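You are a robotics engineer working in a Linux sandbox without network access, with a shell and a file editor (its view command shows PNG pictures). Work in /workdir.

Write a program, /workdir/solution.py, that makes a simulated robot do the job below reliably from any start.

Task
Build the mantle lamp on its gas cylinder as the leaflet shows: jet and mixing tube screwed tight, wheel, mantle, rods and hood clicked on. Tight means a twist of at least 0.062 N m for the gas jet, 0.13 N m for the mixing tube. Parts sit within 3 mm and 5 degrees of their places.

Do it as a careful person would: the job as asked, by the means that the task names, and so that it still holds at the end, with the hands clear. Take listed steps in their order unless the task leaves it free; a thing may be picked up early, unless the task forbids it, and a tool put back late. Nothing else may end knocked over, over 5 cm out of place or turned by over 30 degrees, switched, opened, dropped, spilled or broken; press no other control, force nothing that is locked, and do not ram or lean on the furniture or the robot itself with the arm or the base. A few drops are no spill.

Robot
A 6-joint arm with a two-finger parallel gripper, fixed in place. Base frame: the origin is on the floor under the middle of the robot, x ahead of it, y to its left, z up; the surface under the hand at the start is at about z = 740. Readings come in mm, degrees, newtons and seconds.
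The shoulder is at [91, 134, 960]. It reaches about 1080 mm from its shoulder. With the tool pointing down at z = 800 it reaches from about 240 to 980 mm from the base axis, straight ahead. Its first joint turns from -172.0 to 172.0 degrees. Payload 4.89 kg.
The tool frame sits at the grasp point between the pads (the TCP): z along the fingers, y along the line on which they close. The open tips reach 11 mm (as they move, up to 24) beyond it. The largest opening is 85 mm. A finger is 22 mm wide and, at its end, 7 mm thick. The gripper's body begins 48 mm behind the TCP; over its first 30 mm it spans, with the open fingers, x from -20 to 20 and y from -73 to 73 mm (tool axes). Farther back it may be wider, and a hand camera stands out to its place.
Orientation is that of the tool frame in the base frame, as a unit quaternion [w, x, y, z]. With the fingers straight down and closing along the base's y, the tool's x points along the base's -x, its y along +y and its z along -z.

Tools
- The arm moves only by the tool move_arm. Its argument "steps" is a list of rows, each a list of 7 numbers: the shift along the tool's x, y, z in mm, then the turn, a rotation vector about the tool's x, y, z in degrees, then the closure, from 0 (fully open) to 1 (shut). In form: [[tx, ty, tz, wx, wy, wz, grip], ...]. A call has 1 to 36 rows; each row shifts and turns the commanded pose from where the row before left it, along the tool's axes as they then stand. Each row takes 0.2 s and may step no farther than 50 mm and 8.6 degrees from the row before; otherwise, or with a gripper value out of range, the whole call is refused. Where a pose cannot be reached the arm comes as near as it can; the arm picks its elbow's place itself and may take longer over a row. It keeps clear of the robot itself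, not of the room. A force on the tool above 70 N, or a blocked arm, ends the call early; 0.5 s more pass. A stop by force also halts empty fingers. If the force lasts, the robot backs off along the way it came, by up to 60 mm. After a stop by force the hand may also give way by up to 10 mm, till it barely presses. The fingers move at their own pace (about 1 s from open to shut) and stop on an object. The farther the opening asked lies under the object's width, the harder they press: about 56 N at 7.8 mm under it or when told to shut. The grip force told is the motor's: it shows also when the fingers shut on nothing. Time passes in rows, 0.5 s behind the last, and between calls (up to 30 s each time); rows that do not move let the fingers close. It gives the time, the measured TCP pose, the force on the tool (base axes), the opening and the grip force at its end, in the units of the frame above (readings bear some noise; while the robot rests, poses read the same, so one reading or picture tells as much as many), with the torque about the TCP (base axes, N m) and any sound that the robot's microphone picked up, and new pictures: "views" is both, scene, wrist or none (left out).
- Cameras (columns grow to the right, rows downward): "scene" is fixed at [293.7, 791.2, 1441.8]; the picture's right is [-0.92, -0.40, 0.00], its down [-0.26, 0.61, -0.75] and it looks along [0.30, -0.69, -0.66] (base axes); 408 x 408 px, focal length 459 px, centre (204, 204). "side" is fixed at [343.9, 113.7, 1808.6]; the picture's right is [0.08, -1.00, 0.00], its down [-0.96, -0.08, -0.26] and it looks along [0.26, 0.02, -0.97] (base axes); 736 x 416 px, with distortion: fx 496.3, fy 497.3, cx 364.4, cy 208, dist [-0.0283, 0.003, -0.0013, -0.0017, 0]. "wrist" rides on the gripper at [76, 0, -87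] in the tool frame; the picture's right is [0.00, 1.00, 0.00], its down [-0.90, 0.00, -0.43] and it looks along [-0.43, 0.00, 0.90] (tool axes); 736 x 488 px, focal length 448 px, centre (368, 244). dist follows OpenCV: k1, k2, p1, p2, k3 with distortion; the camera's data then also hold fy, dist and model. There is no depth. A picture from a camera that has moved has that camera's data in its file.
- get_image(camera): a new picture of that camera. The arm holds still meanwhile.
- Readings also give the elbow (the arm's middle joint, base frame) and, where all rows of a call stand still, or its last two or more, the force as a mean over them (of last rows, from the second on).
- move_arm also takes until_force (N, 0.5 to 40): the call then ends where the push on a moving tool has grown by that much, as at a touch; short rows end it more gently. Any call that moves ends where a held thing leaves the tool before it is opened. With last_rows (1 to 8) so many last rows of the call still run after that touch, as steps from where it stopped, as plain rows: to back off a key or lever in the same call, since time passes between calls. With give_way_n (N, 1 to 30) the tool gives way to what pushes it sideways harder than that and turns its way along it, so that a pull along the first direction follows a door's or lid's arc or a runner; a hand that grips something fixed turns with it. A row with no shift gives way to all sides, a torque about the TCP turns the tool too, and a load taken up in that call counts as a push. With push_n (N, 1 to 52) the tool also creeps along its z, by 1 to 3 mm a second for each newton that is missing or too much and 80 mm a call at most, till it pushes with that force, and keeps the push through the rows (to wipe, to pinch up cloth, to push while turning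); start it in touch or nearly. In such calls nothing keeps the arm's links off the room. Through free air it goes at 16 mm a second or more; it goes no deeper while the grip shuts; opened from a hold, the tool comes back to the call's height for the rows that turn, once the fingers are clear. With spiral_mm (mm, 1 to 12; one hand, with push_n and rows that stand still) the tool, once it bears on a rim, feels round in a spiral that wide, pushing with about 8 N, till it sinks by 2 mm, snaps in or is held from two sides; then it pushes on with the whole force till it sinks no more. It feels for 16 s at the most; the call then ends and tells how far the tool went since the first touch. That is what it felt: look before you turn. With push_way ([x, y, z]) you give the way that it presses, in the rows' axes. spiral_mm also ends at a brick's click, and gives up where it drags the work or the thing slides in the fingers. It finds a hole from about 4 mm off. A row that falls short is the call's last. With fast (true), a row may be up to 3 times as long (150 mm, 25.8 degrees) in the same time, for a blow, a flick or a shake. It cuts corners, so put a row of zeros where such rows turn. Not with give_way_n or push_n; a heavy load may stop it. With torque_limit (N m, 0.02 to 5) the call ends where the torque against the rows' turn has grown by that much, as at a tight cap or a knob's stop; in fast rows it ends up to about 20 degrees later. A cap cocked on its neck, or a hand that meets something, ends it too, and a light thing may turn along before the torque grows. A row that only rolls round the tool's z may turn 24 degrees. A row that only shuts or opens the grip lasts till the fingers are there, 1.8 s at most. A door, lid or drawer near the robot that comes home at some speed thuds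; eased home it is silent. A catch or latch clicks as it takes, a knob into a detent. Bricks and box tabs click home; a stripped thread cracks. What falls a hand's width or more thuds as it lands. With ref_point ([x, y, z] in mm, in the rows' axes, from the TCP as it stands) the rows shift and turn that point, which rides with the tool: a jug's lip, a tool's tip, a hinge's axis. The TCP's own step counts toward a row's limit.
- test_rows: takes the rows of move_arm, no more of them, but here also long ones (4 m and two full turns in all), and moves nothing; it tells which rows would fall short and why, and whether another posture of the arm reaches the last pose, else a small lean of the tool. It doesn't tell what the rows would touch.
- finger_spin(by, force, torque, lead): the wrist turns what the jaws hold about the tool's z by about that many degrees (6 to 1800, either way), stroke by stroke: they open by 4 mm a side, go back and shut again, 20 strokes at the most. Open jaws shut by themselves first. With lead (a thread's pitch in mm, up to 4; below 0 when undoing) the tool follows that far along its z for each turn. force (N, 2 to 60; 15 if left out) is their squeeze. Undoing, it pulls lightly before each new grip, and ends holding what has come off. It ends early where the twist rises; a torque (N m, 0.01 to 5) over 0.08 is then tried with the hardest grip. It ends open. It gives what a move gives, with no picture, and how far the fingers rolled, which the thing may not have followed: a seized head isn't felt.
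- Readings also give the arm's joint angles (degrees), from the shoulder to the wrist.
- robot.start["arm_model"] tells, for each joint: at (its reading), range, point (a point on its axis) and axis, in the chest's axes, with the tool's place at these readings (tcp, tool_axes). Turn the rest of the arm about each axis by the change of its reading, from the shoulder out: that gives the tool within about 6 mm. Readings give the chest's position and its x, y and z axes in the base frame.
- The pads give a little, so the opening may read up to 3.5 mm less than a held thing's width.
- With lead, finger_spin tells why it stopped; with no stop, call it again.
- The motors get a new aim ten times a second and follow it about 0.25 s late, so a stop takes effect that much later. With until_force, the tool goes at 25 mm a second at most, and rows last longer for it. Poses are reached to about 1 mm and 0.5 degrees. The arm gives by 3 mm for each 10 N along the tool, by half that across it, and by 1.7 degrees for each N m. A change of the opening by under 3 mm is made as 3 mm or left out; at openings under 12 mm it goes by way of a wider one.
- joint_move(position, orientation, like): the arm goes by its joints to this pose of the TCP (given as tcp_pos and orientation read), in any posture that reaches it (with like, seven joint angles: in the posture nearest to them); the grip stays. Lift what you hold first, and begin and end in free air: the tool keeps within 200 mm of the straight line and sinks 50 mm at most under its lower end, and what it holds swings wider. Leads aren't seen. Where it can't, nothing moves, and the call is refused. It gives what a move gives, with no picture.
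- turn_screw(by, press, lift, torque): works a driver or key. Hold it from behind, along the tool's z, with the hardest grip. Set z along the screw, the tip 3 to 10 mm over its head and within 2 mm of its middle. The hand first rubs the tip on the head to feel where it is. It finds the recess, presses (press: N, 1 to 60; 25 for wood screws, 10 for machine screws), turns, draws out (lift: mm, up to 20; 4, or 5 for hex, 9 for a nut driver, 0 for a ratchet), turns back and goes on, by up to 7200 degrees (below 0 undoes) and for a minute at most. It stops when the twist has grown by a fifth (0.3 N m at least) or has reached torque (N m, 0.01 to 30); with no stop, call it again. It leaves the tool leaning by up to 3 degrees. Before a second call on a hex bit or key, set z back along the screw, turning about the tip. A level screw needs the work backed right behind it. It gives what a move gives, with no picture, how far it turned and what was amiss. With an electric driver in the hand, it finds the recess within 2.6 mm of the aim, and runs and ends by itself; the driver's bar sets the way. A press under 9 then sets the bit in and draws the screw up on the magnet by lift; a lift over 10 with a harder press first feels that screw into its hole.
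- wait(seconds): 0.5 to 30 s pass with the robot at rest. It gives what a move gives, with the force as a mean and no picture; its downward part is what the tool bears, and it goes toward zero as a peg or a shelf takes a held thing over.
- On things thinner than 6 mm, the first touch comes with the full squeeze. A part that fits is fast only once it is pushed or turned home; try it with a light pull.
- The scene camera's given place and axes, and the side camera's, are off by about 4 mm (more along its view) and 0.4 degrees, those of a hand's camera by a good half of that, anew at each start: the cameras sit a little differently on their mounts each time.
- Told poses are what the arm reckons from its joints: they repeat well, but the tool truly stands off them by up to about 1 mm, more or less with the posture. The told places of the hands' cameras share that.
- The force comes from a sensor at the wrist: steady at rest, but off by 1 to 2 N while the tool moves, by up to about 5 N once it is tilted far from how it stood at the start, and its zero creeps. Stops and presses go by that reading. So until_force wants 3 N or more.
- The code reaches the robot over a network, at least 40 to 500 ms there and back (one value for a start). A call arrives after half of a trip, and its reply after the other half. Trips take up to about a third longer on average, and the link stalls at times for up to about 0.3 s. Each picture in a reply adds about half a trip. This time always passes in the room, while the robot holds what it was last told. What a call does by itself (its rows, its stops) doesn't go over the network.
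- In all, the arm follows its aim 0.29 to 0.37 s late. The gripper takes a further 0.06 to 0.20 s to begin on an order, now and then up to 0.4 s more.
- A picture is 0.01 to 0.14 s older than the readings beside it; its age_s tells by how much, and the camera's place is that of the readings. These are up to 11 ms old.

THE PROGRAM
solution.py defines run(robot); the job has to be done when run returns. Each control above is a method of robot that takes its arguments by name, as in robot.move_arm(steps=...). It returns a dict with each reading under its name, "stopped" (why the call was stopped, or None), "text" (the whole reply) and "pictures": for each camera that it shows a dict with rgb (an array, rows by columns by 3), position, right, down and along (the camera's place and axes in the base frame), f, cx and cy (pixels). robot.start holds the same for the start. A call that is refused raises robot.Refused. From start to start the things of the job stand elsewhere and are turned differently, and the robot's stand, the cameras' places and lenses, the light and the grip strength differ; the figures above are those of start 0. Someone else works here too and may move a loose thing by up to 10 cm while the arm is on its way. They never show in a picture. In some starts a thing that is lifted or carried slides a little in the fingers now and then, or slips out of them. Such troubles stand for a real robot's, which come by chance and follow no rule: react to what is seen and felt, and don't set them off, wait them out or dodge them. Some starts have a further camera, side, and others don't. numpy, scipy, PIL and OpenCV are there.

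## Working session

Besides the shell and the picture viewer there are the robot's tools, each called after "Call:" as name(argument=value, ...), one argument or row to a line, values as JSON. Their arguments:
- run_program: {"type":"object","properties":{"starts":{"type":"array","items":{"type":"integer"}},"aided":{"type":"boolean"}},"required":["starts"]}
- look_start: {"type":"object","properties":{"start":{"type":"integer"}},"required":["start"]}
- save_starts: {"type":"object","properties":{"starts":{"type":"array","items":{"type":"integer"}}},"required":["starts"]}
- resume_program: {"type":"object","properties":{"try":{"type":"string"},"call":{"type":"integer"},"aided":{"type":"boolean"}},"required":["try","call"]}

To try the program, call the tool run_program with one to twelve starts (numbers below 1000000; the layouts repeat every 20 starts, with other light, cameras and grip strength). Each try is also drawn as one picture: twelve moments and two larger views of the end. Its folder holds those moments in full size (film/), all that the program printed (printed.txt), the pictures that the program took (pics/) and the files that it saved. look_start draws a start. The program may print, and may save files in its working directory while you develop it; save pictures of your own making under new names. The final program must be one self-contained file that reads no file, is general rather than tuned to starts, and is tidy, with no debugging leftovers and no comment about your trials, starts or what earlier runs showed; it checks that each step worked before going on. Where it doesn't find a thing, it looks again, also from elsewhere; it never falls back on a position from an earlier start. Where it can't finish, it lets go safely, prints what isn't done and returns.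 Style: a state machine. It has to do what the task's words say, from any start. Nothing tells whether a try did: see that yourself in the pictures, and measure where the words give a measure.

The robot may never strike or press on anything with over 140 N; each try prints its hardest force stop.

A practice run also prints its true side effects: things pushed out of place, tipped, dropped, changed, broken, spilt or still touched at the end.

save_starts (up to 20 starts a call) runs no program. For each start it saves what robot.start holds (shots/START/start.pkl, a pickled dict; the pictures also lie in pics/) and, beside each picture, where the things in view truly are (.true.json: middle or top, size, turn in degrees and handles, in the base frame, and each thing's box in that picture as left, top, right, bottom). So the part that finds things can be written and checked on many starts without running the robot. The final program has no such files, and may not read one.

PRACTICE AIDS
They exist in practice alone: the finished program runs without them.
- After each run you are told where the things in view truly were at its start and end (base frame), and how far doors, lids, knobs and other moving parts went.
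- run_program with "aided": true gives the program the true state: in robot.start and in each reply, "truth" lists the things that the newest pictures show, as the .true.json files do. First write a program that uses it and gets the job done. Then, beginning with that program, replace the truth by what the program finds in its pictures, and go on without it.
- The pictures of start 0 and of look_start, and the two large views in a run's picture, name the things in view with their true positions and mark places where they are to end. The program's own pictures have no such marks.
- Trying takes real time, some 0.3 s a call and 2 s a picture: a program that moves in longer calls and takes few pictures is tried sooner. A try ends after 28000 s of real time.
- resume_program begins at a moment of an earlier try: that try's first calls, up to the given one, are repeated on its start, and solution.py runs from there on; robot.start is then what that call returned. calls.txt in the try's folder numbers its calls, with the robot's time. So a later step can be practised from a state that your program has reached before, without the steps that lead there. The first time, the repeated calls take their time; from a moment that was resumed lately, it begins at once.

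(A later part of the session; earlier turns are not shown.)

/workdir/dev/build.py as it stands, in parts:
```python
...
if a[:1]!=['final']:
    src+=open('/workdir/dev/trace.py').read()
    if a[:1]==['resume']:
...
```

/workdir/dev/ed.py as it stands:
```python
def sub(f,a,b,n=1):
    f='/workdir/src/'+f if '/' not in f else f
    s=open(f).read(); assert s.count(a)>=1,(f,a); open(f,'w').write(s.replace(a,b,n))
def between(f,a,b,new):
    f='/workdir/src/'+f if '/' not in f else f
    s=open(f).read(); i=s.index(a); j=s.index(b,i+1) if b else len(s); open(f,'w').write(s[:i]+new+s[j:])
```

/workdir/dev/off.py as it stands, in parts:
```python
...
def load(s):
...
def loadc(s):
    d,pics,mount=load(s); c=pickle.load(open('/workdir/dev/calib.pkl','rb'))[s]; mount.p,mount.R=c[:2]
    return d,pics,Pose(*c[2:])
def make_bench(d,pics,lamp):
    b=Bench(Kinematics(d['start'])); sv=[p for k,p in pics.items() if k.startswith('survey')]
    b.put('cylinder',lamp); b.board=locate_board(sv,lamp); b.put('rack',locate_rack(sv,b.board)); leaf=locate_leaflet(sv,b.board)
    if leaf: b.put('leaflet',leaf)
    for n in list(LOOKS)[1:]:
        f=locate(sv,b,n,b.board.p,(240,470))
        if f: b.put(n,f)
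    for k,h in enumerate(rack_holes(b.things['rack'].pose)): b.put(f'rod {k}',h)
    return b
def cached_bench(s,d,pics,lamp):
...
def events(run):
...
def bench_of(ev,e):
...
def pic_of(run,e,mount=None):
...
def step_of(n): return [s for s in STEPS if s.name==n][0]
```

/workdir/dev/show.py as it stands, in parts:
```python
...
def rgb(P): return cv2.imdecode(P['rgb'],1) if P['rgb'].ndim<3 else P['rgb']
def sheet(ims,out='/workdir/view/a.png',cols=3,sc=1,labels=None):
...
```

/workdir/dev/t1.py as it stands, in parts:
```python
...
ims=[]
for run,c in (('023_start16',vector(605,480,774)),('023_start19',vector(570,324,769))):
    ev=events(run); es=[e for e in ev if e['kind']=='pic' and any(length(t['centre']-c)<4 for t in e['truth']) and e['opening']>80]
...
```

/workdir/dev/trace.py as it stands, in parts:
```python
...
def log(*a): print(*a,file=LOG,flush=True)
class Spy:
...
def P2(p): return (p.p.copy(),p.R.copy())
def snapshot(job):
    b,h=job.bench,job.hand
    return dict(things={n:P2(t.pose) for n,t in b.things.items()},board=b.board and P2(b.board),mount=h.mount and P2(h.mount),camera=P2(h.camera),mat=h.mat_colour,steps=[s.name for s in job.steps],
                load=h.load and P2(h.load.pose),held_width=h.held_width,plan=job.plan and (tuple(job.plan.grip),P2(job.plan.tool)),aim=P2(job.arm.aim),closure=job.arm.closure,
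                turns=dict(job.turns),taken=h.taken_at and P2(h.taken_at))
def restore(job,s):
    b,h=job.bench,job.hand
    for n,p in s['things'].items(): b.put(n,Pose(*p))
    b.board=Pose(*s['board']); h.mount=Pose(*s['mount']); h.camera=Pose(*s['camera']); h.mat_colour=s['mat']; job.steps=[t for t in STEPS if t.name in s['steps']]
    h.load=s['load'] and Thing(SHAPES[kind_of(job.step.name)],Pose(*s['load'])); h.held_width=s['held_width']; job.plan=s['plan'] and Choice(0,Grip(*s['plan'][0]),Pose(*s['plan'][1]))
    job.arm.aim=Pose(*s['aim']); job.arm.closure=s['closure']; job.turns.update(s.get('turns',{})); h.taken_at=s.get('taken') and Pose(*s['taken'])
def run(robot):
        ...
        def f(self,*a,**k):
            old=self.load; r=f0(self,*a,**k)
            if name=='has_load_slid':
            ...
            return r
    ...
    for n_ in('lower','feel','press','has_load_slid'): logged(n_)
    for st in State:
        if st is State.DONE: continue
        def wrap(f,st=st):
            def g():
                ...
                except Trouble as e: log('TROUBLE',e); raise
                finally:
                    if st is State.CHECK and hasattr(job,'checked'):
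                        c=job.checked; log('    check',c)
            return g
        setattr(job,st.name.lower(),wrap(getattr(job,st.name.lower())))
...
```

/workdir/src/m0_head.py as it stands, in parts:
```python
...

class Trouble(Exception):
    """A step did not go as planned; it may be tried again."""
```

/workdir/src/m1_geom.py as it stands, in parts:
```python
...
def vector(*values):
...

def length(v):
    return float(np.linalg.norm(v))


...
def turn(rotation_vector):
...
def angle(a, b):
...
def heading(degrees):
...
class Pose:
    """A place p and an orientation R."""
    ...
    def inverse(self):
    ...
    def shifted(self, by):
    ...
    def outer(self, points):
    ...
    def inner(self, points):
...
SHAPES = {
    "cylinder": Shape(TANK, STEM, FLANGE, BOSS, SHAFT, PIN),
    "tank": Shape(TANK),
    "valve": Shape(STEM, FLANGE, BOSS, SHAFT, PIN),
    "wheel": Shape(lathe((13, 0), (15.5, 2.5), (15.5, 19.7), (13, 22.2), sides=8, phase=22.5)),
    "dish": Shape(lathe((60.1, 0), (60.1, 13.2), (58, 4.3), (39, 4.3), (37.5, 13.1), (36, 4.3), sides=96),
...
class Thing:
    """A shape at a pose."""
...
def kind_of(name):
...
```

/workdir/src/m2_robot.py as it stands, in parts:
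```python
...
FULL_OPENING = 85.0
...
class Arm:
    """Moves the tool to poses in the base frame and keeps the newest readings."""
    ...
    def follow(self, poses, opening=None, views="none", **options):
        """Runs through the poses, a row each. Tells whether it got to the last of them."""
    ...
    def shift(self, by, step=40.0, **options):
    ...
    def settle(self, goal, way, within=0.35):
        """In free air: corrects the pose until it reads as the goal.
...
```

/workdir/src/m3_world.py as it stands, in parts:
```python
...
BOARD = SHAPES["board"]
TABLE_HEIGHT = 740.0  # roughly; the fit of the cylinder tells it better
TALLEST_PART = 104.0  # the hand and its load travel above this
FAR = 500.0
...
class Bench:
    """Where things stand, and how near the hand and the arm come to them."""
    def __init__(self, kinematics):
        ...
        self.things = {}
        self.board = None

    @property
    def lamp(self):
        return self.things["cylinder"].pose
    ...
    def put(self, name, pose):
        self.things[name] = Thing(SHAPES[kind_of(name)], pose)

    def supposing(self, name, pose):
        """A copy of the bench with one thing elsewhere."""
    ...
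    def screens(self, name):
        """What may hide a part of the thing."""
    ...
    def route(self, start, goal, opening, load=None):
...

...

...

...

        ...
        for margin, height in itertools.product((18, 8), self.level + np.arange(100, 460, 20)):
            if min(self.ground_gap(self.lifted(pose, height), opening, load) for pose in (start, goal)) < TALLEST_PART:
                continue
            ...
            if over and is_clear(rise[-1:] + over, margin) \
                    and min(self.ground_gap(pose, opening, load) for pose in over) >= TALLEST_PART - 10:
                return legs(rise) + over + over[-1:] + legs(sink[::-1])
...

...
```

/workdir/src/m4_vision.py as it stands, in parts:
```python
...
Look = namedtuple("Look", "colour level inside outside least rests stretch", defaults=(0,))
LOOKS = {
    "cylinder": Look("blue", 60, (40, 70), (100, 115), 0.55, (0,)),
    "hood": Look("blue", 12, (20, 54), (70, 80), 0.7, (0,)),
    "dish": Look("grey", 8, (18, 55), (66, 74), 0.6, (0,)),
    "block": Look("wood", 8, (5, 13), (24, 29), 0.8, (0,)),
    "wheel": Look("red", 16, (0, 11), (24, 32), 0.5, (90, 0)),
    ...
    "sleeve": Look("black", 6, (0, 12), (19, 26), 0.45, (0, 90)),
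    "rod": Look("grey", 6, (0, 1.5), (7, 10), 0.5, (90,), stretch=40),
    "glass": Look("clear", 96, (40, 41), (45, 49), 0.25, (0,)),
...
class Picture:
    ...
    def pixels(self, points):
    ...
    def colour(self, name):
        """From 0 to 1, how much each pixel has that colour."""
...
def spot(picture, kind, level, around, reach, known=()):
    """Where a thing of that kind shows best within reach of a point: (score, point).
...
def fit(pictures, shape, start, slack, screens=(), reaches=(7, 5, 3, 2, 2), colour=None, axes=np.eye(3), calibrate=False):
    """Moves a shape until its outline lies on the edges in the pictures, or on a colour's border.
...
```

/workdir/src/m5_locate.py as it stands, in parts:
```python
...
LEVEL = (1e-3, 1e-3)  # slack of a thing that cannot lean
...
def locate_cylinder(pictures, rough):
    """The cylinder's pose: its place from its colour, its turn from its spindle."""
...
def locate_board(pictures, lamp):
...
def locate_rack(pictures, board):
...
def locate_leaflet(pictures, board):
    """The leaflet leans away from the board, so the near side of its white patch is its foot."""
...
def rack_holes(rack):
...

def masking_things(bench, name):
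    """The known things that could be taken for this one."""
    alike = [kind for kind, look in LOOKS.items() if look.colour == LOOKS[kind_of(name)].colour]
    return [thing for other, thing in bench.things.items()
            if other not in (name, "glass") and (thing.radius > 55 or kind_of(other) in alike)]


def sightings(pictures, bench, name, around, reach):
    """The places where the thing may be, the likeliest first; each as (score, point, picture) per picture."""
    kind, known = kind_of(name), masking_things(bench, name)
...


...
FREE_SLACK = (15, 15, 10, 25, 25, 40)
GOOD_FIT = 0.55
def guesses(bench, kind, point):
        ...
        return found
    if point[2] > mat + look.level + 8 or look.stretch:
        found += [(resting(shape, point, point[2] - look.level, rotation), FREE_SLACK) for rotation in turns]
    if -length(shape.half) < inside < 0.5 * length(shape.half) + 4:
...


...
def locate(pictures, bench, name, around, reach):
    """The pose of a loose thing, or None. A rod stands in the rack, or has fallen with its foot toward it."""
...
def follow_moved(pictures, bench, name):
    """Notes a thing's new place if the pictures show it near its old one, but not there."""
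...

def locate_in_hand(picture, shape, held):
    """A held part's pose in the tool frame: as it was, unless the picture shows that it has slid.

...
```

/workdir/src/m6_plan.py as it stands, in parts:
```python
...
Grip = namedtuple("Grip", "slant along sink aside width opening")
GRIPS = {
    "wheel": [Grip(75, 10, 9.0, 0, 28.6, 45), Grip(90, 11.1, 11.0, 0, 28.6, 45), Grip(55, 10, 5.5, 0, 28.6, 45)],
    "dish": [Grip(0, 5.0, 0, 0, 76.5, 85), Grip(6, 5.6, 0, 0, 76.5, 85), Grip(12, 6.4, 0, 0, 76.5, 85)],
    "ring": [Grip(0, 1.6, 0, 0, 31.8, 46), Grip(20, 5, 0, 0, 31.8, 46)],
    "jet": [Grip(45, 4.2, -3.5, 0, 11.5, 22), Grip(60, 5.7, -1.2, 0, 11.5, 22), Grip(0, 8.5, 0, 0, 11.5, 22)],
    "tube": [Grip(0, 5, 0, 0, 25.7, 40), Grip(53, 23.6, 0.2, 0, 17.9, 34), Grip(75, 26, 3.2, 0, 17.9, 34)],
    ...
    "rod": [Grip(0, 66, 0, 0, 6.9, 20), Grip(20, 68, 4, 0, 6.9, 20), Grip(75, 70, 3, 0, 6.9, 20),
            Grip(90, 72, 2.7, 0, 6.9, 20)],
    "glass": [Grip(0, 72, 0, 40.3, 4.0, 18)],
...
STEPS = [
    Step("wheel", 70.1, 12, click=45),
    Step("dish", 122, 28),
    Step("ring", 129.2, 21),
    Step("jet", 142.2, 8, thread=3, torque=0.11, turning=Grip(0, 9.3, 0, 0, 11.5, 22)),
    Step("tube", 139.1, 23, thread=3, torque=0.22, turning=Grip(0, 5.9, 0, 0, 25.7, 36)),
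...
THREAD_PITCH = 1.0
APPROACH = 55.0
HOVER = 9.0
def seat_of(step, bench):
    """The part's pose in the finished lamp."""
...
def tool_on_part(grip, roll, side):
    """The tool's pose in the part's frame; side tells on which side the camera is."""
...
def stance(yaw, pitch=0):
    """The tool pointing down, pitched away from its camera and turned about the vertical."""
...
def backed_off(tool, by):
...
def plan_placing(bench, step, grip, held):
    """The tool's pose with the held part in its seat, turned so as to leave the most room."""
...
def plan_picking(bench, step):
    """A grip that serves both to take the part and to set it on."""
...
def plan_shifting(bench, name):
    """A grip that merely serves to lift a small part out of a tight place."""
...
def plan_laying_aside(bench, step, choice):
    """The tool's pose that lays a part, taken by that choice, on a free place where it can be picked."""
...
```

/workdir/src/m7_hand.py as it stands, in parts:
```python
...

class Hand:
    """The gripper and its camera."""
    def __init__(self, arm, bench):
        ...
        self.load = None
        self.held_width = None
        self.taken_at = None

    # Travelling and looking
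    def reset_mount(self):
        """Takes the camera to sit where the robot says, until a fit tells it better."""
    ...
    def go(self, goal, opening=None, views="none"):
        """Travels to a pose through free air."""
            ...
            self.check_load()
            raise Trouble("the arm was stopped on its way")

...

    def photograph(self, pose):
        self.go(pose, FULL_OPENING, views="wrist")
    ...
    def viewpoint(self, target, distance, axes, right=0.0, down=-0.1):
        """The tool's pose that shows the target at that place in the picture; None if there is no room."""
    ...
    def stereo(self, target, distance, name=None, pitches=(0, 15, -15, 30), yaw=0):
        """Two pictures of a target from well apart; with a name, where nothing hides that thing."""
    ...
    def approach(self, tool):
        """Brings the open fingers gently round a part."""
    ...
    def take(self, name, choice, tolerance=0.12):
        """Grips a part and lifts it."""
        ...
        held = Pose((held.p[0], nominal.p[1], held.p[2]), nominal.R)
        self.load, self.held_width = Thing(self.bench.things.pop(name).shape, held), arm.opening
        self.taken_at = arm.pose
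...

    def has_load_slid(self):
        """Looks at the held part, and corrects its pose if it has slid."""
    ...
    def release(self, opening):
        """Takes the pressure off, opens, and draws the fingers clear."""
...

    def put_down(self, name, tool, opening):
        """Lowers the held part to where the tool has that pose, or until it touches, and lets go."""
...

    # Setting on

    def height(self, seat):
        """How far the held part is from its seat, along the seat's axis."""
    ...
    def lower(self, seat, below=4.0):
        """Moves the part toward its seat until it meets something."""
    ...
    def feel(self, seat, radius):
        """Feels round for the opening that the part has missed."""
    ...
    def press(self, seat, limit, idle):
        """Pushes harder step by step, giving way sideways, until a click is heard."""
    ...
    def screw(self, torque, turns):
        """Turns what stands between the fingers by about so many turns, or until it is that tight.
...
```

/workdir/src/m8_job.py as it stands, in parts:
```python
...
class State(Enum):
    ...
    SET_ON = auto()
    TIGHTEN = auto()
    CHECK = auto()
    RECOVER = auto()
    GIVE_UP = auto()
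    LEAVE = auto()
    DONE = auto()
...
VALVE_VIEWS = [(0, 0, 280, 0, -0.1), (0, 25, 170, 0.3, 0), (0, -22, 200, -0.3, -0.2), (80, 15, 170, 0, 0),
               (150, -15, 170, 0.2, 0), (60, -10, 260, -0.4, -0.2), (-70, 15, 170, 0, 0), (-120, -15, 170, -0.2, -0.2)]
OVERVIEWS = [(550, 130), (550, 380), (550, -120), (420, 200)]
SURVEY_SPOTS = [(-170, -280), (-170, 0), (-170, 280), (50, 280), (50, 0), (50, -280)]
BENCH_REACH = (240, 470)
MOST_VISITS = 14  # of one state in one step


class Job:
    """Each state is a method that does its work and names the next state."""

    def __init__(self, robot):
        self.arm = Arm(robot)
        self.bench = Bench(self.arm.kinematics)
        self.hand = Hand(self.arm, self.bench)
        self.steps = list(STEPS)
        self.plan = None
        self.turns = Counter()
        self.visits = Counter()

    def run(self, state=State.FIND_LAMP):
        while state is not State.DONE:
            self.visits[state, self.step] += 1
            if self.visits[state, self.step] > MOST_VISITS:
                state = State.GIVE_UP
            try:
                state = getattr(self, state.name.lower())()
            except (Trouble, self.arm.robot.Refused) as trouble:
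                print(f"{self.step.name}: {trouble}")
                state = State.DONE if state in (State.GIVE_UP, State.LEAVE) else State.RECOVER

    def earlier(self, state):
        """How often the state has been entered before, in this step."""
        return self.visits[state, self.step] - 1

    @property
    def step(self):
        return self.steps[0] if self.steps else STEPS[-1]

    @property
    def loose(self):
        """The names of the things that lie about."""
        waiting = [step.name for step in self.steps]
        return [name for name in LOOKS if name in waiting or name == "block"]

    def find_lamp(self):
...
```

```bash
cd /workdir && cat > /tmp/e.py <<'EOF'
import sys; sys.path.insert(0,'/workdir/dev')
from ed import *
sub('m0_head.py','''class Trouble(Exception):
    """A step did not go as planned; it may be tried again."""
''','''class Trouble(Exception):
    """A step did not go as planned; it may be tried again."""


class Obstacle(Trouble):
    """The arm met something that it did not know of."""
''')
sub('m3_world.py','TALLEST_PART = 104.0  # the hand and its load travel above this','TALLEST_PART = 104.0')
sub('m3_world.py','''        self.board = None

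''','''        self.board = None
        self.headroom = TALLEST_PART  # the hand and its load travel at least this high over the board

''')
sub('m3_world.py','for pose in (start, goal)) < TALLEST_PART:','for pose in (start, goal)) < self.headroom:')
sub('m3_world.py','for pose in over) >= TALLEST_PART - 10:','for pose in over) >= self.headroom - 10:')
sub('m7_hand.py','''        self.held_width = None
        self.taken_at = None
''','''        self.grasp = None
''')
sub('m7_hand.py','''class Hand:''','''Grasp = namedtuple("Grasp", "name tool width opening")  # what was taken, where, and how


class Hand:''')
sub('m7_hand.py','raise Trouble("the arm was stopped on its way")','raise Obstacle("the arm was stopped on its way")')
between('m7_hand.py','        self.load, self.held_width = Thing','    def has_load_slid','''        self.load = Thing(self.bench.things.pop(name).shape, held)
        self.grasp = Grasp(name, arm.pose, arm.opening, grip.opening)
        arm.shift(40 * Z, step=10)
        self.check_load()

    def check_load(self):
        """Makes sure that the part is still between the fingers as it was taken."""
        arm, grasp = self.arm, self.grasp
        if self.load and (arm.opening < grasp.width - 2 or "left the tool" in str(arm.reply["stopped"])):
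            arm.follow([arm.aim] * 6)
            if arm.opening < 1.5:
                self.bench.put(grasp.name, grasp.tool @ self.load.pose)  # where to look for it first
                self.load = None
                raise Trouble("the part slipped out of the fingers")
            self.grasp = grasp._replace(width=arm.opening)
            raise Trouble("the part turned in the fingers")

''')
between('m7_hand.py','    def put_down(','    # Setting on','''    def lay_down(self, depth):
        """Lowers the held part by that much, or until it touches, and lets go."""
        arm = self.arm
        arm.shift(-depth * Z, step=2.5, until_force=3)
        self.bench.put(self.grasp.name, arm.pose @ self.load.pose)
        self.release(self.grasp.opening + 4)

    def put_down(self, tool):
        """Lays the held part where the tool has that pose."""
        above = tool.shifted(32 * Z)
        self.go(above)
        self.check_load()
        self.arm.settle(above, -Z)
        self.lay_down(42)

''')
between('m8_job.py','MOST_VISITS =',None,'''MOST_VISITS = 14  # of one state in one step
MOST_OBSTACLES = 3


class Job:
    """Each state is a method that does its work and names the next state."""

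    def __init__(self, robot):
        self.arm = Arm(robot)
        self.bench = Bench(self.arm.kinematics)
        self.hand = Hand(self.arm, self.bench)
        self.steps = list(STEPS)  # those still to do
        self.plan = None  # how the part is picked
        self.released = None  # the pose in which the part was left on the lamp
        self.turns = Counter()
        self.visits = Counter()
        self.obstacles = 0

    def run(self, state=State.FIND_LAMP):
        while state is not State.DONE:
            self.visits[state, self.step] += 1
            if self.visits[state, self.step] > MOST_VISITS:
                state = State.GIVE_UP
            try:
                state = getattr(self, state.name.lower())()
            except (Trouble, self.arm.robot.Refused) as trouble:
                print(f"{self.step.name}: {trouble}")
                self.arm.aim = self.arm.pose
                state = self.after_trouble(state, trouble)

    def after_trouble(self, state, trouble):
        """The state that deals with a trouble."""
        if state in (State.GIVE_UP, State.LEAVE):
            return State.LEAVE if state is State.GIVE_UP else State.DONE
        if isinstance(trouble, Obstacle):
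            self.obstacles += 1
            self.bench.headroom += 50
        if self.obstacles > MOST_OBSTACLES:
            return State.GIVE_UP
        if self.hand.load:
            return State.PUT_BACK
        if "rack" not in self.bench.things:
            return State.FIND_LAMP
        if self.released:
            return State.CHECK
        return State.SURVEY if isinstance(trouble, Obstacle) else State.FIND_PART

    def earlier(self, state):
        """How often the state has been entered before, in this step."""
        return self.visits[state, self.step] - 1

    @property
    def step(self):
        return self.steps[0] if self.steps else STEPS[-1]

    @property
    def loose(self):
        """The names of the things that may lie anywhere, the large ones first."""
        names = ["block"] + [step.name for step in self.steps if kind_of(step.name) != "rod" or step is self.step]
        return sorted(names, key=lambda name: list(LOOKS).index(kind_of(name)))

    def next_step(self):
        self.steps.pop(0)
        self.released = None
        return State.FIND_PART if self.steps else State.LEAVE

    def find_lamp(self):
        """Finds the cylinder, then measures its valve and the camera's mount from all sides."""
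        hand, bench = self.hand, self.bench
        hand.reset_mount()
        for x, y in np.roll(OVERVIEWS, -self.earlier(State.FIND_LAMP), axis=0):
            over = hand.photograph(Pose((x, y, bench.level + 400), stance(0)))
            score, point = spot(over, "cylinder", bench.level, vector(x + 160, y, 0), (350, 500))
            if score >= LOOKS["cylinder"].least:
                break
        else:
            raise Trouble("the gas cylinder was not found")
        bench.put("cylinder", Pose((*point[:2], bench.level)))
        views = []
        for yaw, pitch, distance, right, down in VALVE_VIEWS:
            valve = bench.lamp.outer(vector(-15, 0, 125))
            axes = stance(yaw, pitch)
            pose = first(hand.viewpoint(valve, distance + farther, axes, right, down) for farther in (0, 40, 80, 130))
            if pose:
                views.append(hand.photograph(pose))
            if pose and len(views) == 1:
                bench.put("cylinder", locate_cylinder([over] + views, bench.lamp))
        found = fit(views, SHAPES["valve"], bench.lamp, (10, 10, 10, *LEVEL, 5), reaches=(16, 12, 8, 5, 3, 2, 2),
                    calibrate=True)
        if found.score < GOOD_FIT:
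            raise Trouble("the valve was not seen clearly")
        bench.put("cylinder", found.pose)
        return State.SURVEY

    def survey(self):
        """Looks over the whole bench, each time from other places, and notes where the things are."""
        hand, bench, name = self.hand, self.bench, self.step.name
        again = self.earlier(State.SURVEY)
        pictures = []
        for x, y in SURVEY_SPOTS:
            target = bench.lamp.outer(vector(x, y, 0)) + 40 * bool(again) * heading(130 * again)
            pose = first(hand.viewpoint(target, 400, stance(0, pitch), 0, -0.2) for pitch in (-14, 0, 10, 20))
            if pose:
                pictures.append(hand.photograph(pose))
        if "rack" not in bench.things:
            bench.board = locate_board(pictures, bench.lamp)
            bench.put("leaflet", locate_leaflet(pictures, bench.board))
            bench.put("rack", locate_rack(pictures, bench.board))
            for k, hole in enumerate(rack_holes(bench.things["rack"].pose)):
                bench.put(f"rod {k}", hole)
        for other in self.loose:
            bench.put(other, None)
        for other in self.loose:
            bench.put(other, locate(pictures, bench, other, bench.board.p, BENCH_REACH))
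        if name not in bench.things:
            raise Trouble("the part was not found")
        self.released = None
        return State.FIND_PART

    def find_part(self):
        """Measures the part from near by, makes sure of its neighbours, and chooses a grip."""
        hand, bench, name = self.hand, self.bench, self.step.name
        if name not in bench.things:
            return State.SURVEY
        thing = bench.things[name]
        pictures = hand.stereo(thing.middle, 215 + 0.5 * thing.radius, name, yaw=25 * (self.earlier(State.FIND_PART) // 3))
        bench.put(name, locate(pictures, bench, name, thing.middle, 125))
        if name not in bench.things:
            raise Trouble("the part is no longer where it was")
        if length(bench.things[name].middle - thing.middle) > 30:
            return State.FIND_PART
        for other in self.loose:
            if other != name and other in bench.things and length(bench.things[other].middle - thing.middle) < 230:
                follow_moved(pictures, bench, other)
        self.plan = plan_picking(bench, self.step)
        return State.PICK if self.plan else State.SHIFT_PART

    def shift_part(self):
        """Lifts the part out of a place where it can't be gripped for its seat, and lays it in the open."""
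        plan = plan_shifting(self.bench, self.step.name)
        aside = plan and plan_laying_aside(self.bench, self.step, plan)
        if not aside:
            raise Trouble("there is no room to take the part")
        self.hand.take(self.step.name, plan, tolerance=0.3)
        self.hand.put_down(aside.tool)
        return State.FIND_PART

    def pick(self):
        """Grips the part as planned and lifts it."""
        self.hand.take(self.step.name, self.plan)
        return State.SET_ON

    def set_on(self):
        """Carries the part over its seat, lowers it by feel, presses it home if it clicks, and lets go."""
        arm, hand, bench, step = self.arm, self.hand, self.bench, self.step
        seat, grip = seat_of(step, bench), self.plan.grip
        for look in (True, True, False):
            placing = plan_placing(bench, step, grip, hand.load.pose)
            if placing is None:
                raise Trouble("there is no room to set the part on")
            hover = placing.tool.shifted(seat.axis * (step.travel + HOVER))
            hand.go(hover, views="wrist")
            hand.check_load()
            if not (look and hand.has_load_slid()):
                break
        arm.settle(hover, -seat.axis)
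        idle = arm.force
        arm.sounds.clear()
        hand.lower(seat)
        stands_proud = step.thread + (2.5 if step.click else 0)
        if hand.height(seat) > stands_proud + 1.7:
            hand.feel(seat, 4 + 2 * min(self.earlier(State.SET_ON), 2))
        hand.check_load()
        if hand.height(seat) > stands_proud + (4 if step.click else 2.5):
            raise Trouble("the part does not go on")
        if step.click and not hand.press(seat, step.click, idle):
            raise Trouble("the part does not click")
        self.released = Pose(seat.p + step.thread * seat.axis, (arm.pose @ hand.load.pose).R)
        self.turns[step.name] = 0
        bench.put(step.name, self.released)
        hand.release(grip.opening)
        return State.CHECK

    def check(self):
        """Looks whether the part stands in its seat. If not, it is taken again from wherever it is."""
        hand, bench, step = self.hand, self.bench, self.step
        look, seat = self.earlier(State.CHECK), seat_of(step, bench)
        expected = self.released.shifted(-min(step.thread, THREAD_PITCH * self.turns[step.name]) * seat.axis)
        bench.put(step.name, expected)
        thing = bench.things[step.name]
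        pictures = hand.stereo(thing.middle, 170 + thing.radius, pitches=(15, 0, 30), yaw=CHECK_YAWS[look % len(CHECK_YAWS)])
        found = locate_seated(pictures, bench, step.name)
        off = found.pose.outer(thing.shape.middle) - thing.middle
        if found.score >= 0.4 and length(off) <= 3.5 and angle(found.pose.axis, seat.axis) <= 6:
            if step.name == "dish":
                bench.put(step.name, found.pose)
            return State.TIGHTEN if step.torque else self.next_step()
        if look % 3 < 2:
            return State.CHECK
        print(f"{step.name}: the part is not in its seat")
        if found.score >= GOOD_FIT:
            bench.put(step.name, found.pose)
            self.plan = plan_picking(bench, step)
            if self.plan:
                return State.PICK
        return State.SURVEY

    def tighten(self):
        """Screws the part home, until two grips in a row end at its torque."""
        hand, bench, step = self.hand, self.bench, self.step
        needed = step.thread / THREAD_PITCH
        standing = Pose(bench.things[step.name].pose.p, bench.lamp.R)
        tool = standing @ tool_on_part(step.turning, 25 * self.earlier(State.TIGHTEN), 1)
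        hand.go(backed_off(tool, APPROACH), step.turning.opening)
        hand.approach(tool)
        made, tight = hand.screw(step.torque, needed - self.turns[step.name])
        self.turns[step.name] += made
        hand.release(step.turning.opening)
        if not tight or self.turns[step.name] < needed - 0.7:
            raise Trouble("the part did not screw home")
        bench.put(step.name, seat_of(step, bench))
        return self.next_step()

    def put_back(self):
        """Lifts the held part off the lamp and lays it where it came from, to take it anew."""
        arm, hand = self.arm, self.hand
        seat = seat_of(self.step, self.bench)
        if length(seat.inner(arm.pose.outer(hand.load.pose.p))[:2]) < 15:
            arm.shift(seat.axis * max(0, self.step.travel + HOVER - hand.height(seat)), step=5)
            hand.check_load()
        hand.put_down(hand.grasp.tool)
        return State.CHECK if self.released else State.FIND_PART

    def give_up(self):
        """Tells what is not done, and lays a held part down where the hand is."""
        print("Not done: " + ", ".join(step.name for step in self.steps))
        if self.hand.load:
            self.hand.lay_down(self.arm.pose.p[2] - self.bench.level + BOARD.height)
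        return State.LEAVE

    def leave(self):
        """Takes the hand well away from the lamp."""
        if self.bench.things and not self.hand.load:
            self.hand.go(Pose(self.bench.lamp.outer(vector(-220, 0, 350)), stance(0)), FULL_OPENING)
        return State.DONE


def run(robot):
    Job(robot).run()
''')
sub('m8_job.py','''    TIGHTEN = auto()
    CHECK = auto()
    RECOVER = auto()
''','''    CHECK = auto()
    TIGHTEN = auto()
    PUT_BACK = auto()
''')
sub('m8_job.py','BENCH_REACH =','CHECK_YAWS = (0, 60, -60, 30, -30, 90)\nBENCH_REACH =')
sub('m3_world.py','''        self.things[name] = Thing(SHAPES[kind_of(name)], pose)
''','''        """Notes where a thing is; with None, that its place is not known."""
        self.things.pop(name, None)
        if pose:
            self.things[name] = Thing(SHAPES[kind_of(name)], pose)
''')
sub('m1_geom.py','''def length(v):''','''def first(candidates):
    return next(filter(None, candidates), None)


def length(v):''')
sub('m5_locate.py','''def locate_in_hand(''','''def locate_seated(pictures, bench, name):
    """The fit of a part that was set on the lamp. The jet may have turned on its own."""
    thing = bench.things[name]
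    starts = [thing.pose @ Pose(R=turn(yaw * Z)) for yaw in ((0, 15, 30, 45) if name == "jet" else (0,))]
    fits = [fit(pictures, thing.shape, start, (3, 3, 3, 5, 5, 8), bench.screens(name), (6, 4, 3, 2, 2)) for start in starts]
    return max(fits, key=lambda found: found.score)


def locate_in_hand(''')
# trace
sub('/workdir/dev/trace.py','held_width=h.held_width,','grasp=h.grasp and (h.grasp.name,P2(h.grasp.tool),h.grasp.width,h.grasp.opening),released=job.released and P2(job.released),')
sub('/workdir/dev/trace.py',',taken=h.taken_at and P2(h.taken_at))',')')
sub('/workdir/dev/trace.py'," h.held_width=s['held_width'];"," g=s.get('grasp'); h.grasp=g and Grasp(g[0],Pose(*g[1]),*g[2:]); job.released=s.get('released') and Pose(*s['released']);")
sub('/workdir/dev/trace.py',"; h.taken_at=s.get('taken') and Pose(*s['taken'])","")
between('/workdir/dev/trace.py',"                finally:\n                    if st is State.CHECK","            return g","")
sub('/workdir/dev/trace.py',"    for st in State:\n","""    G=globals(); ls0,fm0=locate_seated,follow_moved
    def ls(pictures,bench,name):
        f=ls0(pictures,bench,name); t=bench.things[name]; log(f'    check {f.score:.2f}',f.pose.outer(t.shape.middle)-t.middle,round(angle(f.pose.axis,t.pose.axis),1)); return f
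    def fm(pictures,bench,name):
        t=bench.things[name]; fm0(pictures,bench,name)
        if bench.things[name] is not t: log('    MOVED',name,t.middle,bench.things[name].middle)
    G['locate_seated'],G['follow_moved']=ls,fm
    for st in State:
""")
EOF
python /tmp/e.py && python dev/build.py && cd dev && cat > v12.py <<'EOF'
from off import *
for run in ('023_start16','023_start19'):
    ev=events(run); P=[e for e in ev if e['kind']=='pic']; sv=P[-6:]
    b=bench_of(ev,sv[-1]); name='rod 0' if run.endswith('16') else 'rod 1'
    for k,h in enumerate(rack_holes(b.things['rack'].pose)): b.put(f'rod {k}',h)
    near=[e for e in P if e['step']==name and e['by']=='photograph'][-2:]
    for es,around,reach in ((near,b.things[name].middle,125),(sv,b.board.p,(240,470))):
        t=time.time(); pics=[pic_of(run,e) for e in es]
        print([[(round(f[0],2),f[1].round()) for f in p] for p in sightings(pics,b,name,around,reach)])
        f=locate(pics,b,name,around,reach); print(run,f and (f.outer(SHAPES['rod'].middle),angle(f.axis,Z)),[(t_['centre'],t_['tilt']) for t_ in es[-1]['truth'] if t_['name']=='rod' and t_['tilt']>5],time.time()-t)
        if f:
            b2=b.supposing(name,f)
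            for st in STEPS[:7]: b2.put(st.name,seat_of(st,b2))
            pl=plan_picking(b2,step_of(name)); print('  plan',pl and (pl.grip,pl.cost))
EOF
python v12.py
```

```text
1851 lines
[]
023_start16 None [([605.0, 480.0, 774.0], 103)] 1.6866745948791504
[[(0.56, array([854., 286., 757.])), (0.54, array([858., 280., 757.]))], [(0.53, array([863., 247., 757.]))]]
023_start16 (array([863.65, 270.88, 743.29]), 90.00000014636676) [([605.0, 480.0, 774.0], 103)] 27.66508960723877
  plan None
[[(0.91, array([562., 325., 757.])), (0.9, array([560., 317., 757.]))]]
023_start19 (array([556.9 , 321.6 , 758.87]), 110.21163404645228) [([570.0, 324.0, 769.0], 109)] 2.0331380367279053
  plan None
[[(0.95, array([565., 330., 757.])), (0.91, array([563., 321., 757.]))], [(0.61, array([901., 160., 757.])), (0.56, array([904., 152., 757.]))]]
023_start19 (array([570.52, 326.91, 763.51]), 109.38538450333175) [([570.0, 324.0, 769.0], 109)] 26.789698362350464
  plan None
```

```bash
cd /workdir/dev && cat > v13.py <<'EOF'
from off import *
ims=[]
for run in ('023_start16','023_start19'):
    ev=events(run); P=[e for e in ev if e['kind']=='pic']; sv=P[-6:]
    name='rod 0' if run.endswith('16') else 'rod 1'
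    near=[e for e in P if e['step']==name and e['by']=='photograph'][-2:]
    c=np.array([t_['centre'] for t_ in near[-1]['truth'] if t_['name']=='rod' and t_['tilt']>5][0])
    for e in near:
        p=pic_of(run,e); u=np.clip(p.pixels(c).astype(int),110,np.array(p.size)-110)
        sl=np.s_[u[1]-110:u[1]+110,u[0]-110:u[0]+110]
        ims+= [p.rgb[sl].astype(np.uint8),(p.colour('grey')[sl]*255).astype(np.uint8)]
sheet(ims,cols=4,sc=1.4)
EOF
python v13.py
```

```text
(no output)
```

View /workdir/view/a.png

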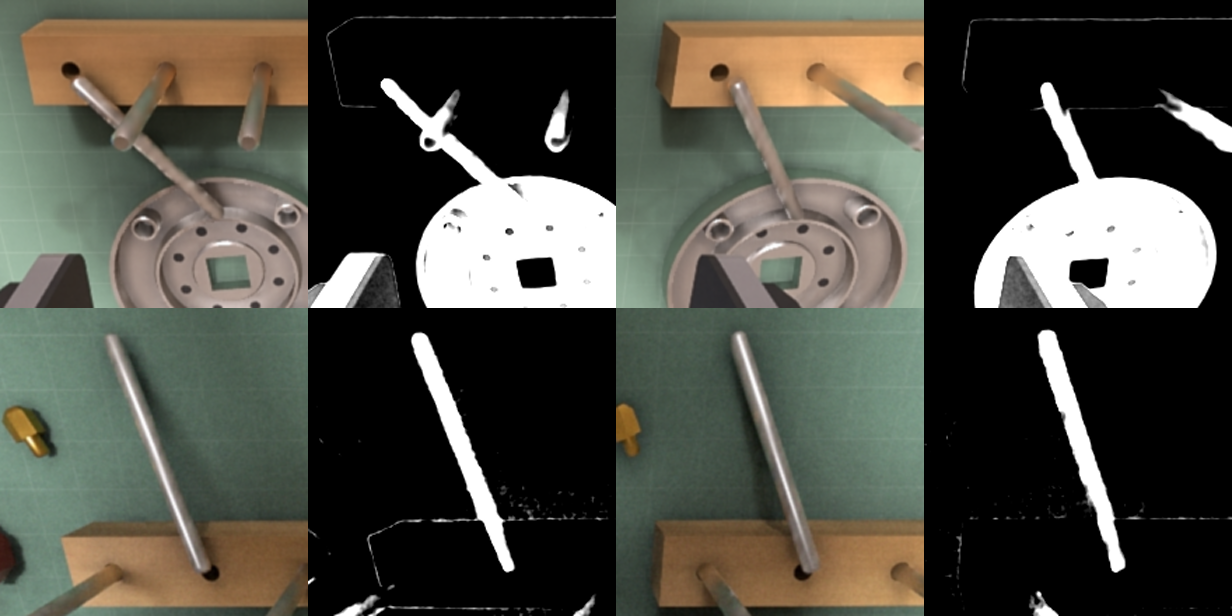

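```bash
cd /workdir && cat > /tmp/e.py <<'EOF'
import sys; sys.path.insert(0,'/workdir/dev')
from ed import *
sub('m4_vision.py','Look("grey", 6, (0, 1.5), (7, 10), 0.5, (90,), stretch=40)','Look("grey", 10, (0, 1.5), (7, 10), 0.68, (90, 109), stretch=40)')
between('m5_locate.py','def masking_things','def sightings','''def masking_things(bench, name):
    """The known things that could be taken for this one."""
    alike = [kind for kind, look in LOOKS.items() if look.colour == LOOKS[kind_of(name)].colour]
    unlike = (name, "glass", "rack") if kind_of(name) == "rod" else (name, "glass")
    return [thing for other, thing in bench.things.items()
            if other not in unlike and (thing.radius > 55 or kind_of(other) in alike)]


''')
sub('m5_locate.py','''    if point[2] > mat + look.level + 8 or look.stretch:
''','''    if kind == "rod":
        found += [(pose, FREE_SLACK) for pose, _ in found]
    elif point[2] > mat + look.level + 8:
''')
EOF
python /tmp/e.py; cd dev; sed -i "s/for run in ('023_start16','023_start19'):/for run in ('023_start19',):/" v12.py; cat >> v12.py <<'EOF'
            for g in GRIPS['rod']:
                for side in (1,-1):
                    print(g.slant,side,[ (lambda p:p and round(float(p.cost),1))(plan_placing(b2,step_of(f'rod {k}'),g,tool_on_part(g,0,side).inverse())) for k in range(4)])
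EOF
python v12.py
```

```text
[[(0.94, array([572., 321., 761.])), (0.88, array([570., 328., 761.]))]]
023_start19 (array([570.15, 325.3 , 769.41]), 109.00000499308946) [([570.0, 324.0, 769.0], 109)] 2.248696804046631
  plan (Grip(slant=75, along=70, sink=3, aside=0, width=6.9, opening=20), np.float64(4.545811035679171))
0 1 [0.0, 0.0, 0.0, 0.0]
0 -1 [0.0, 0.0, 0.0, 0.0]
20 1 [0.8, 0.7, 0.7, 0.8]
20 -1 [0.7, 0.9, 0.9, 0.7]
75 1 [2.5, 2.5, 2.5, 3.6]
75 -1 [3.5, 2.5, 2.5, 2.5]
90 1 [None, 4.0, 4.0, 4.0]
90 -1 [None, 3.0, 3.0, 3.0]
[[(0.92, array([571., 324., 761.])), (0.9, array([570., 331., 761.]))]]
023_start19 (array([570.17, 322.7 , 770.25]), 109.00000295503408) [([570.0, 324.0, 769.0], 109)] 25.978763818740845
  plan (Grip(slant=75, along=70, sink=3, aside=0, width=6.9, opening=20), np.float64(4.5457861274506275))
0 1 [0.0, 0.0, 0.0, 0.0]
0 -1 [0.0, 0.0, 0.0, 0.0]
20 1 [0.8, 0.7, 0.7, 0.8]
20 -1 [0.7, 0.9, 0.9, 0.7]
75 1 [2.5, 2.5, 2.5, 3.6]
75 -1 [3.5, 2.5, 2.5, 2.5]
90 1 [None, 4.0, 4.0, 4.0]
90 -1 [None, 3.0, 3.0, 3.0]
```

```bash
cd /workdir/dev && cat > p3.py <<'EOF'
from off import *
for s in range(0,20,2):
    d,pics,lamp=loadc(s); b=cached_bench(s,d,pics,lamp)
    for st in STEPS[:7]: b.put(st.name,seat_of(st,b))
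    msg=''
    for k in (0,3,1,2):
        st=step_of(f'rod {k}'); msg+=f' | {k}:'
        for g in (Grip(90,72,2.7,0,6.9,20),Grip(84,72,2,0,6.9,20),Grip(75,70,3,0,6.9,20)):
            c=[plan_placing(b,st,g,tool_on_part(g,0,side).inverse()) for side in (1,-1)]
            msg+=' '+'/'.join('-' if p is None else f'{p.cost:.1f}' for p in c)
        b.put(st.name,seat_of(st,b))
    print(s,lamp.p[:2].round(),msg)
EOF
python p3.py
```

```text
0 [689. 171.]  | 0: -/- -/- 3.6/2.5 | 3: 4.0/3.0 3.7/2.8 3.6/2.5 | 1: 4.0/3.0 2.8/2.8 2.5/2.5 | 2: 4.0/3.0 2.8/2.8 2.5/2.5
2 [690. 270.]  | 0: -/- -/- 3.4/2.6 | 3: -/3.0 -/2.8 3.5/2.5 | 1: 4.0/- 2.8/- 2.5/2.6 | 2: 4.1/3.0 4.0/2.8 2.5/2.5
4 [691. 169.]  | 0: -/- -/- 3.6/2.5 | 3: 5.2/3.0 3.7/2.8 3.6/2.5 | 1: 4.0/3.0 2.8/2.8 2.5/2.5 | 2: 4.0/3.0 2.8/2.8 2.5/2.5
6 [790. 220.]  | 0: -/- -/- 3.6/4.8 | 3: 4.0/- 2.8/- 2.5/3.6 | 1: 4.0/- 2.8/- 2.5/3.6 | 2: 4.0/3.0 2.8/2.8 2.5/2.5
8 [790. 220.]  | 0: -/- -/- 3.6/4.8 | 3: 4.0/- 3.7/- 2.5/3.6 | 1: 4.0/- 2.8/- 2.5/3.6 | 2: 4.0/3.0 2.8/2.8 2.5/2.5
10 [690. 170.]  | 0: -/- -/- 3.6/2.5 | 3: 4.0/3.0 3.7/2.8 3.6/2.5 | 1: 4.0/3.0 2.8/2.8 2.5/2.5 | 2: 4.0/3.0 2.8/2.8 2.5/2.5
12 [640. 220.]  | 0: -/3.9 -/3.7 3.6/2.5 | 3: 4.3/3.0 3.7/2.8 2.5/2.5 | 1: 4.0/3.0 2.8/2.8 2.5/2.5 | 2: 4.0/3.0 2.8/2.8 2.5/2.5
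14 [740. 119.]  | 0: -/- -/- 2.5/3.5 | 3: 4.0/3.0 3.7/2.8 3.6/2.5 | 1: 4.0/- 2.8/2.8 2.5/2.5 | 2: 4.0/3.0 2.8/2.8 2.5/2.5
16 [690. 270.]  | 0: -/- -/- 3.4/2.6 | 3: 4.0/3.0 3.2/2.8 2.5/2.5 | 1: 4.0/- 2.8/- 2.5/2.6 | 2: 4.0/3.0 2.8/2.8 2.5/2.5
18 [640. 120.]  | 0: -/3.0 -/2.8 3.6/2.5 | 3: 4.0/3.0 3.7/2.8 3.6/2.5 | 1: 4.0/3.0 2.8/2.8 2.5/2.5 | 2: 4.0/3.0 2.8/2.8 2.5/2.5
```

```bash
cd /workdir && python - <<'EOF'
import sys; sys.path.insert(0,'/workdir/dev')
from ed import *
sub('m6_plan.py','Grip(90, 72, 2.7, 0, 6.9, 20)],','Grip(90, 72, 3.2, 0, 6.9, 20), Grip(78, 72, 1.3, 0, 6.9, 20)],')
EOF
python dev/build.py; cd dev; timeout 560 python v2.py | cut -c1-70
```

```text
1854 linesTraceback (most recent call last):
  File "/workdir/dev/v2.py", line 3, in <module>
    d,pics,lamp=loadc(s); t=time.time(); b=make_bench(d,pics,lamp); msg=''; sv=[p for k,p in pics.items() if k.startswith('survey')]
                                           ~~~~~~~~~~^^^^^^^^^^^^^
  File "/workdir/dev/off.py", line 31, in make_bench
    f=locate(sv,b,n,b.board.p,(240,470))
  File "<string>", line 1064, in locate
ValueError: invalid literal for int() with base 10: 'd'
```

```bash
cd /workdir/dev && sed -i "s/for n in list(LOOKS)\[1:\]:/for n in [k for k in list(LOOKS)[1:] if k!='rod']:/" off.py v2.py && timeout 570 python v2.py | cut -c1-70
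```

```text
0 6.4   0.93 [-1.25  1.18] 0.6 0.83 [-1.37  1.13] 0.5 0.78 [-1.41  0.9
1 6.6   0.87 [-0.22 -0.09] 0.1 0.89 [-0.18 -0.18] 0.1 0.91 [-0.18 -0.1
2 6.0  BAD block 2.8 BAD jet 5.7  0.88 [0.01 0.2 ] 0.6 0.83 [0.11 0.09
3 5.9   0.81 [-0.88 -0.28] 1.0 0.74 [-0.55 -0.44] 1.3 0.65 [-0.38 -0.3
4 5.8   0.88 [ 0.9  -0.31] 0.9 0.83 [ 1.03 -0.35] 0.6 0.74 [ 1.11 -0.4
5 6.1   0.93 [0.02 0.47] 0.1 0.91 [-0.13  0.43] 0.2 0.86 [-0.31  0.37]
6 5.8   0.86 [-0.    0.47] 1.0 0.83 [0.14 0.4 ] 0.6 0.75 [0.2  0.37] 0
7 6.8   0.93 [0.22 0.72] 0.3 0.89 [0.08 0.72] 0.3 0.85 [-0.1   0.76] 0
8 5.8   0.90 [-0.32 -0.6 ] 0.6 0.83 [-0.15 -0.66] 0.4 0.74 [ 0.01 -0.5
9 6.0   0.93 [-0.5   0.04] 0.6 0.91 [-0.4   0.05] 0.4 0.89 [-0.32 -0.0
10 6.2   0.92 [-0.93 -0.36] 0.2 0.90 [-0.8  -0.46] 0.1 0.89 [-0.68 -0.
11 5.8   0.93 [0.18 0.43] 0.5 0.91 [0.17 0.48] 0.3 0.81 [0.05 0.49] 0.
12 5.8   0.84 [-0.66 -0.26] 0.7 0.78 [-0.45 -0.32] 0.9 0.76 [-0.13 -0.
13 6.6   0.91 [-0.    0.17] 0.5 0.88 [0.03 0.17] 0.3 0.85 [-0.03  0.04
14 6.2   0.90 [ 0.07 -0.4 ] 0.4 0.89 [ 0.18 -0.49] 0.3 0.83 [ 0.2 -0.5
15 5.9   0.83 [-0.96  0.15] 0.8 0.83 [-0.74  0.06] 0.8 0.80 [-0.55  0.
16 7.3   0.93 [-0.34 -0.08] 0.5 0.91 [-0.2  -0.13] 0.4 0.86 [-0.19 -0.
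17 6.0   0.89 [-0.12  0.11] 0.8 0.84 [-0.06  0.09] 0.6 0.73 [0.06 0.09
18 6.2   0.88 [-0.44 -0.05] 0.8 0.85 [-0.21 -0.15] 0.5 0.82 [-0.13 -0.
19 7.0  BAD sleeve 3.9  0.88 [0.46 1.38] 0.6 0.86 [0.4  1.43] 0.5 0.84
```

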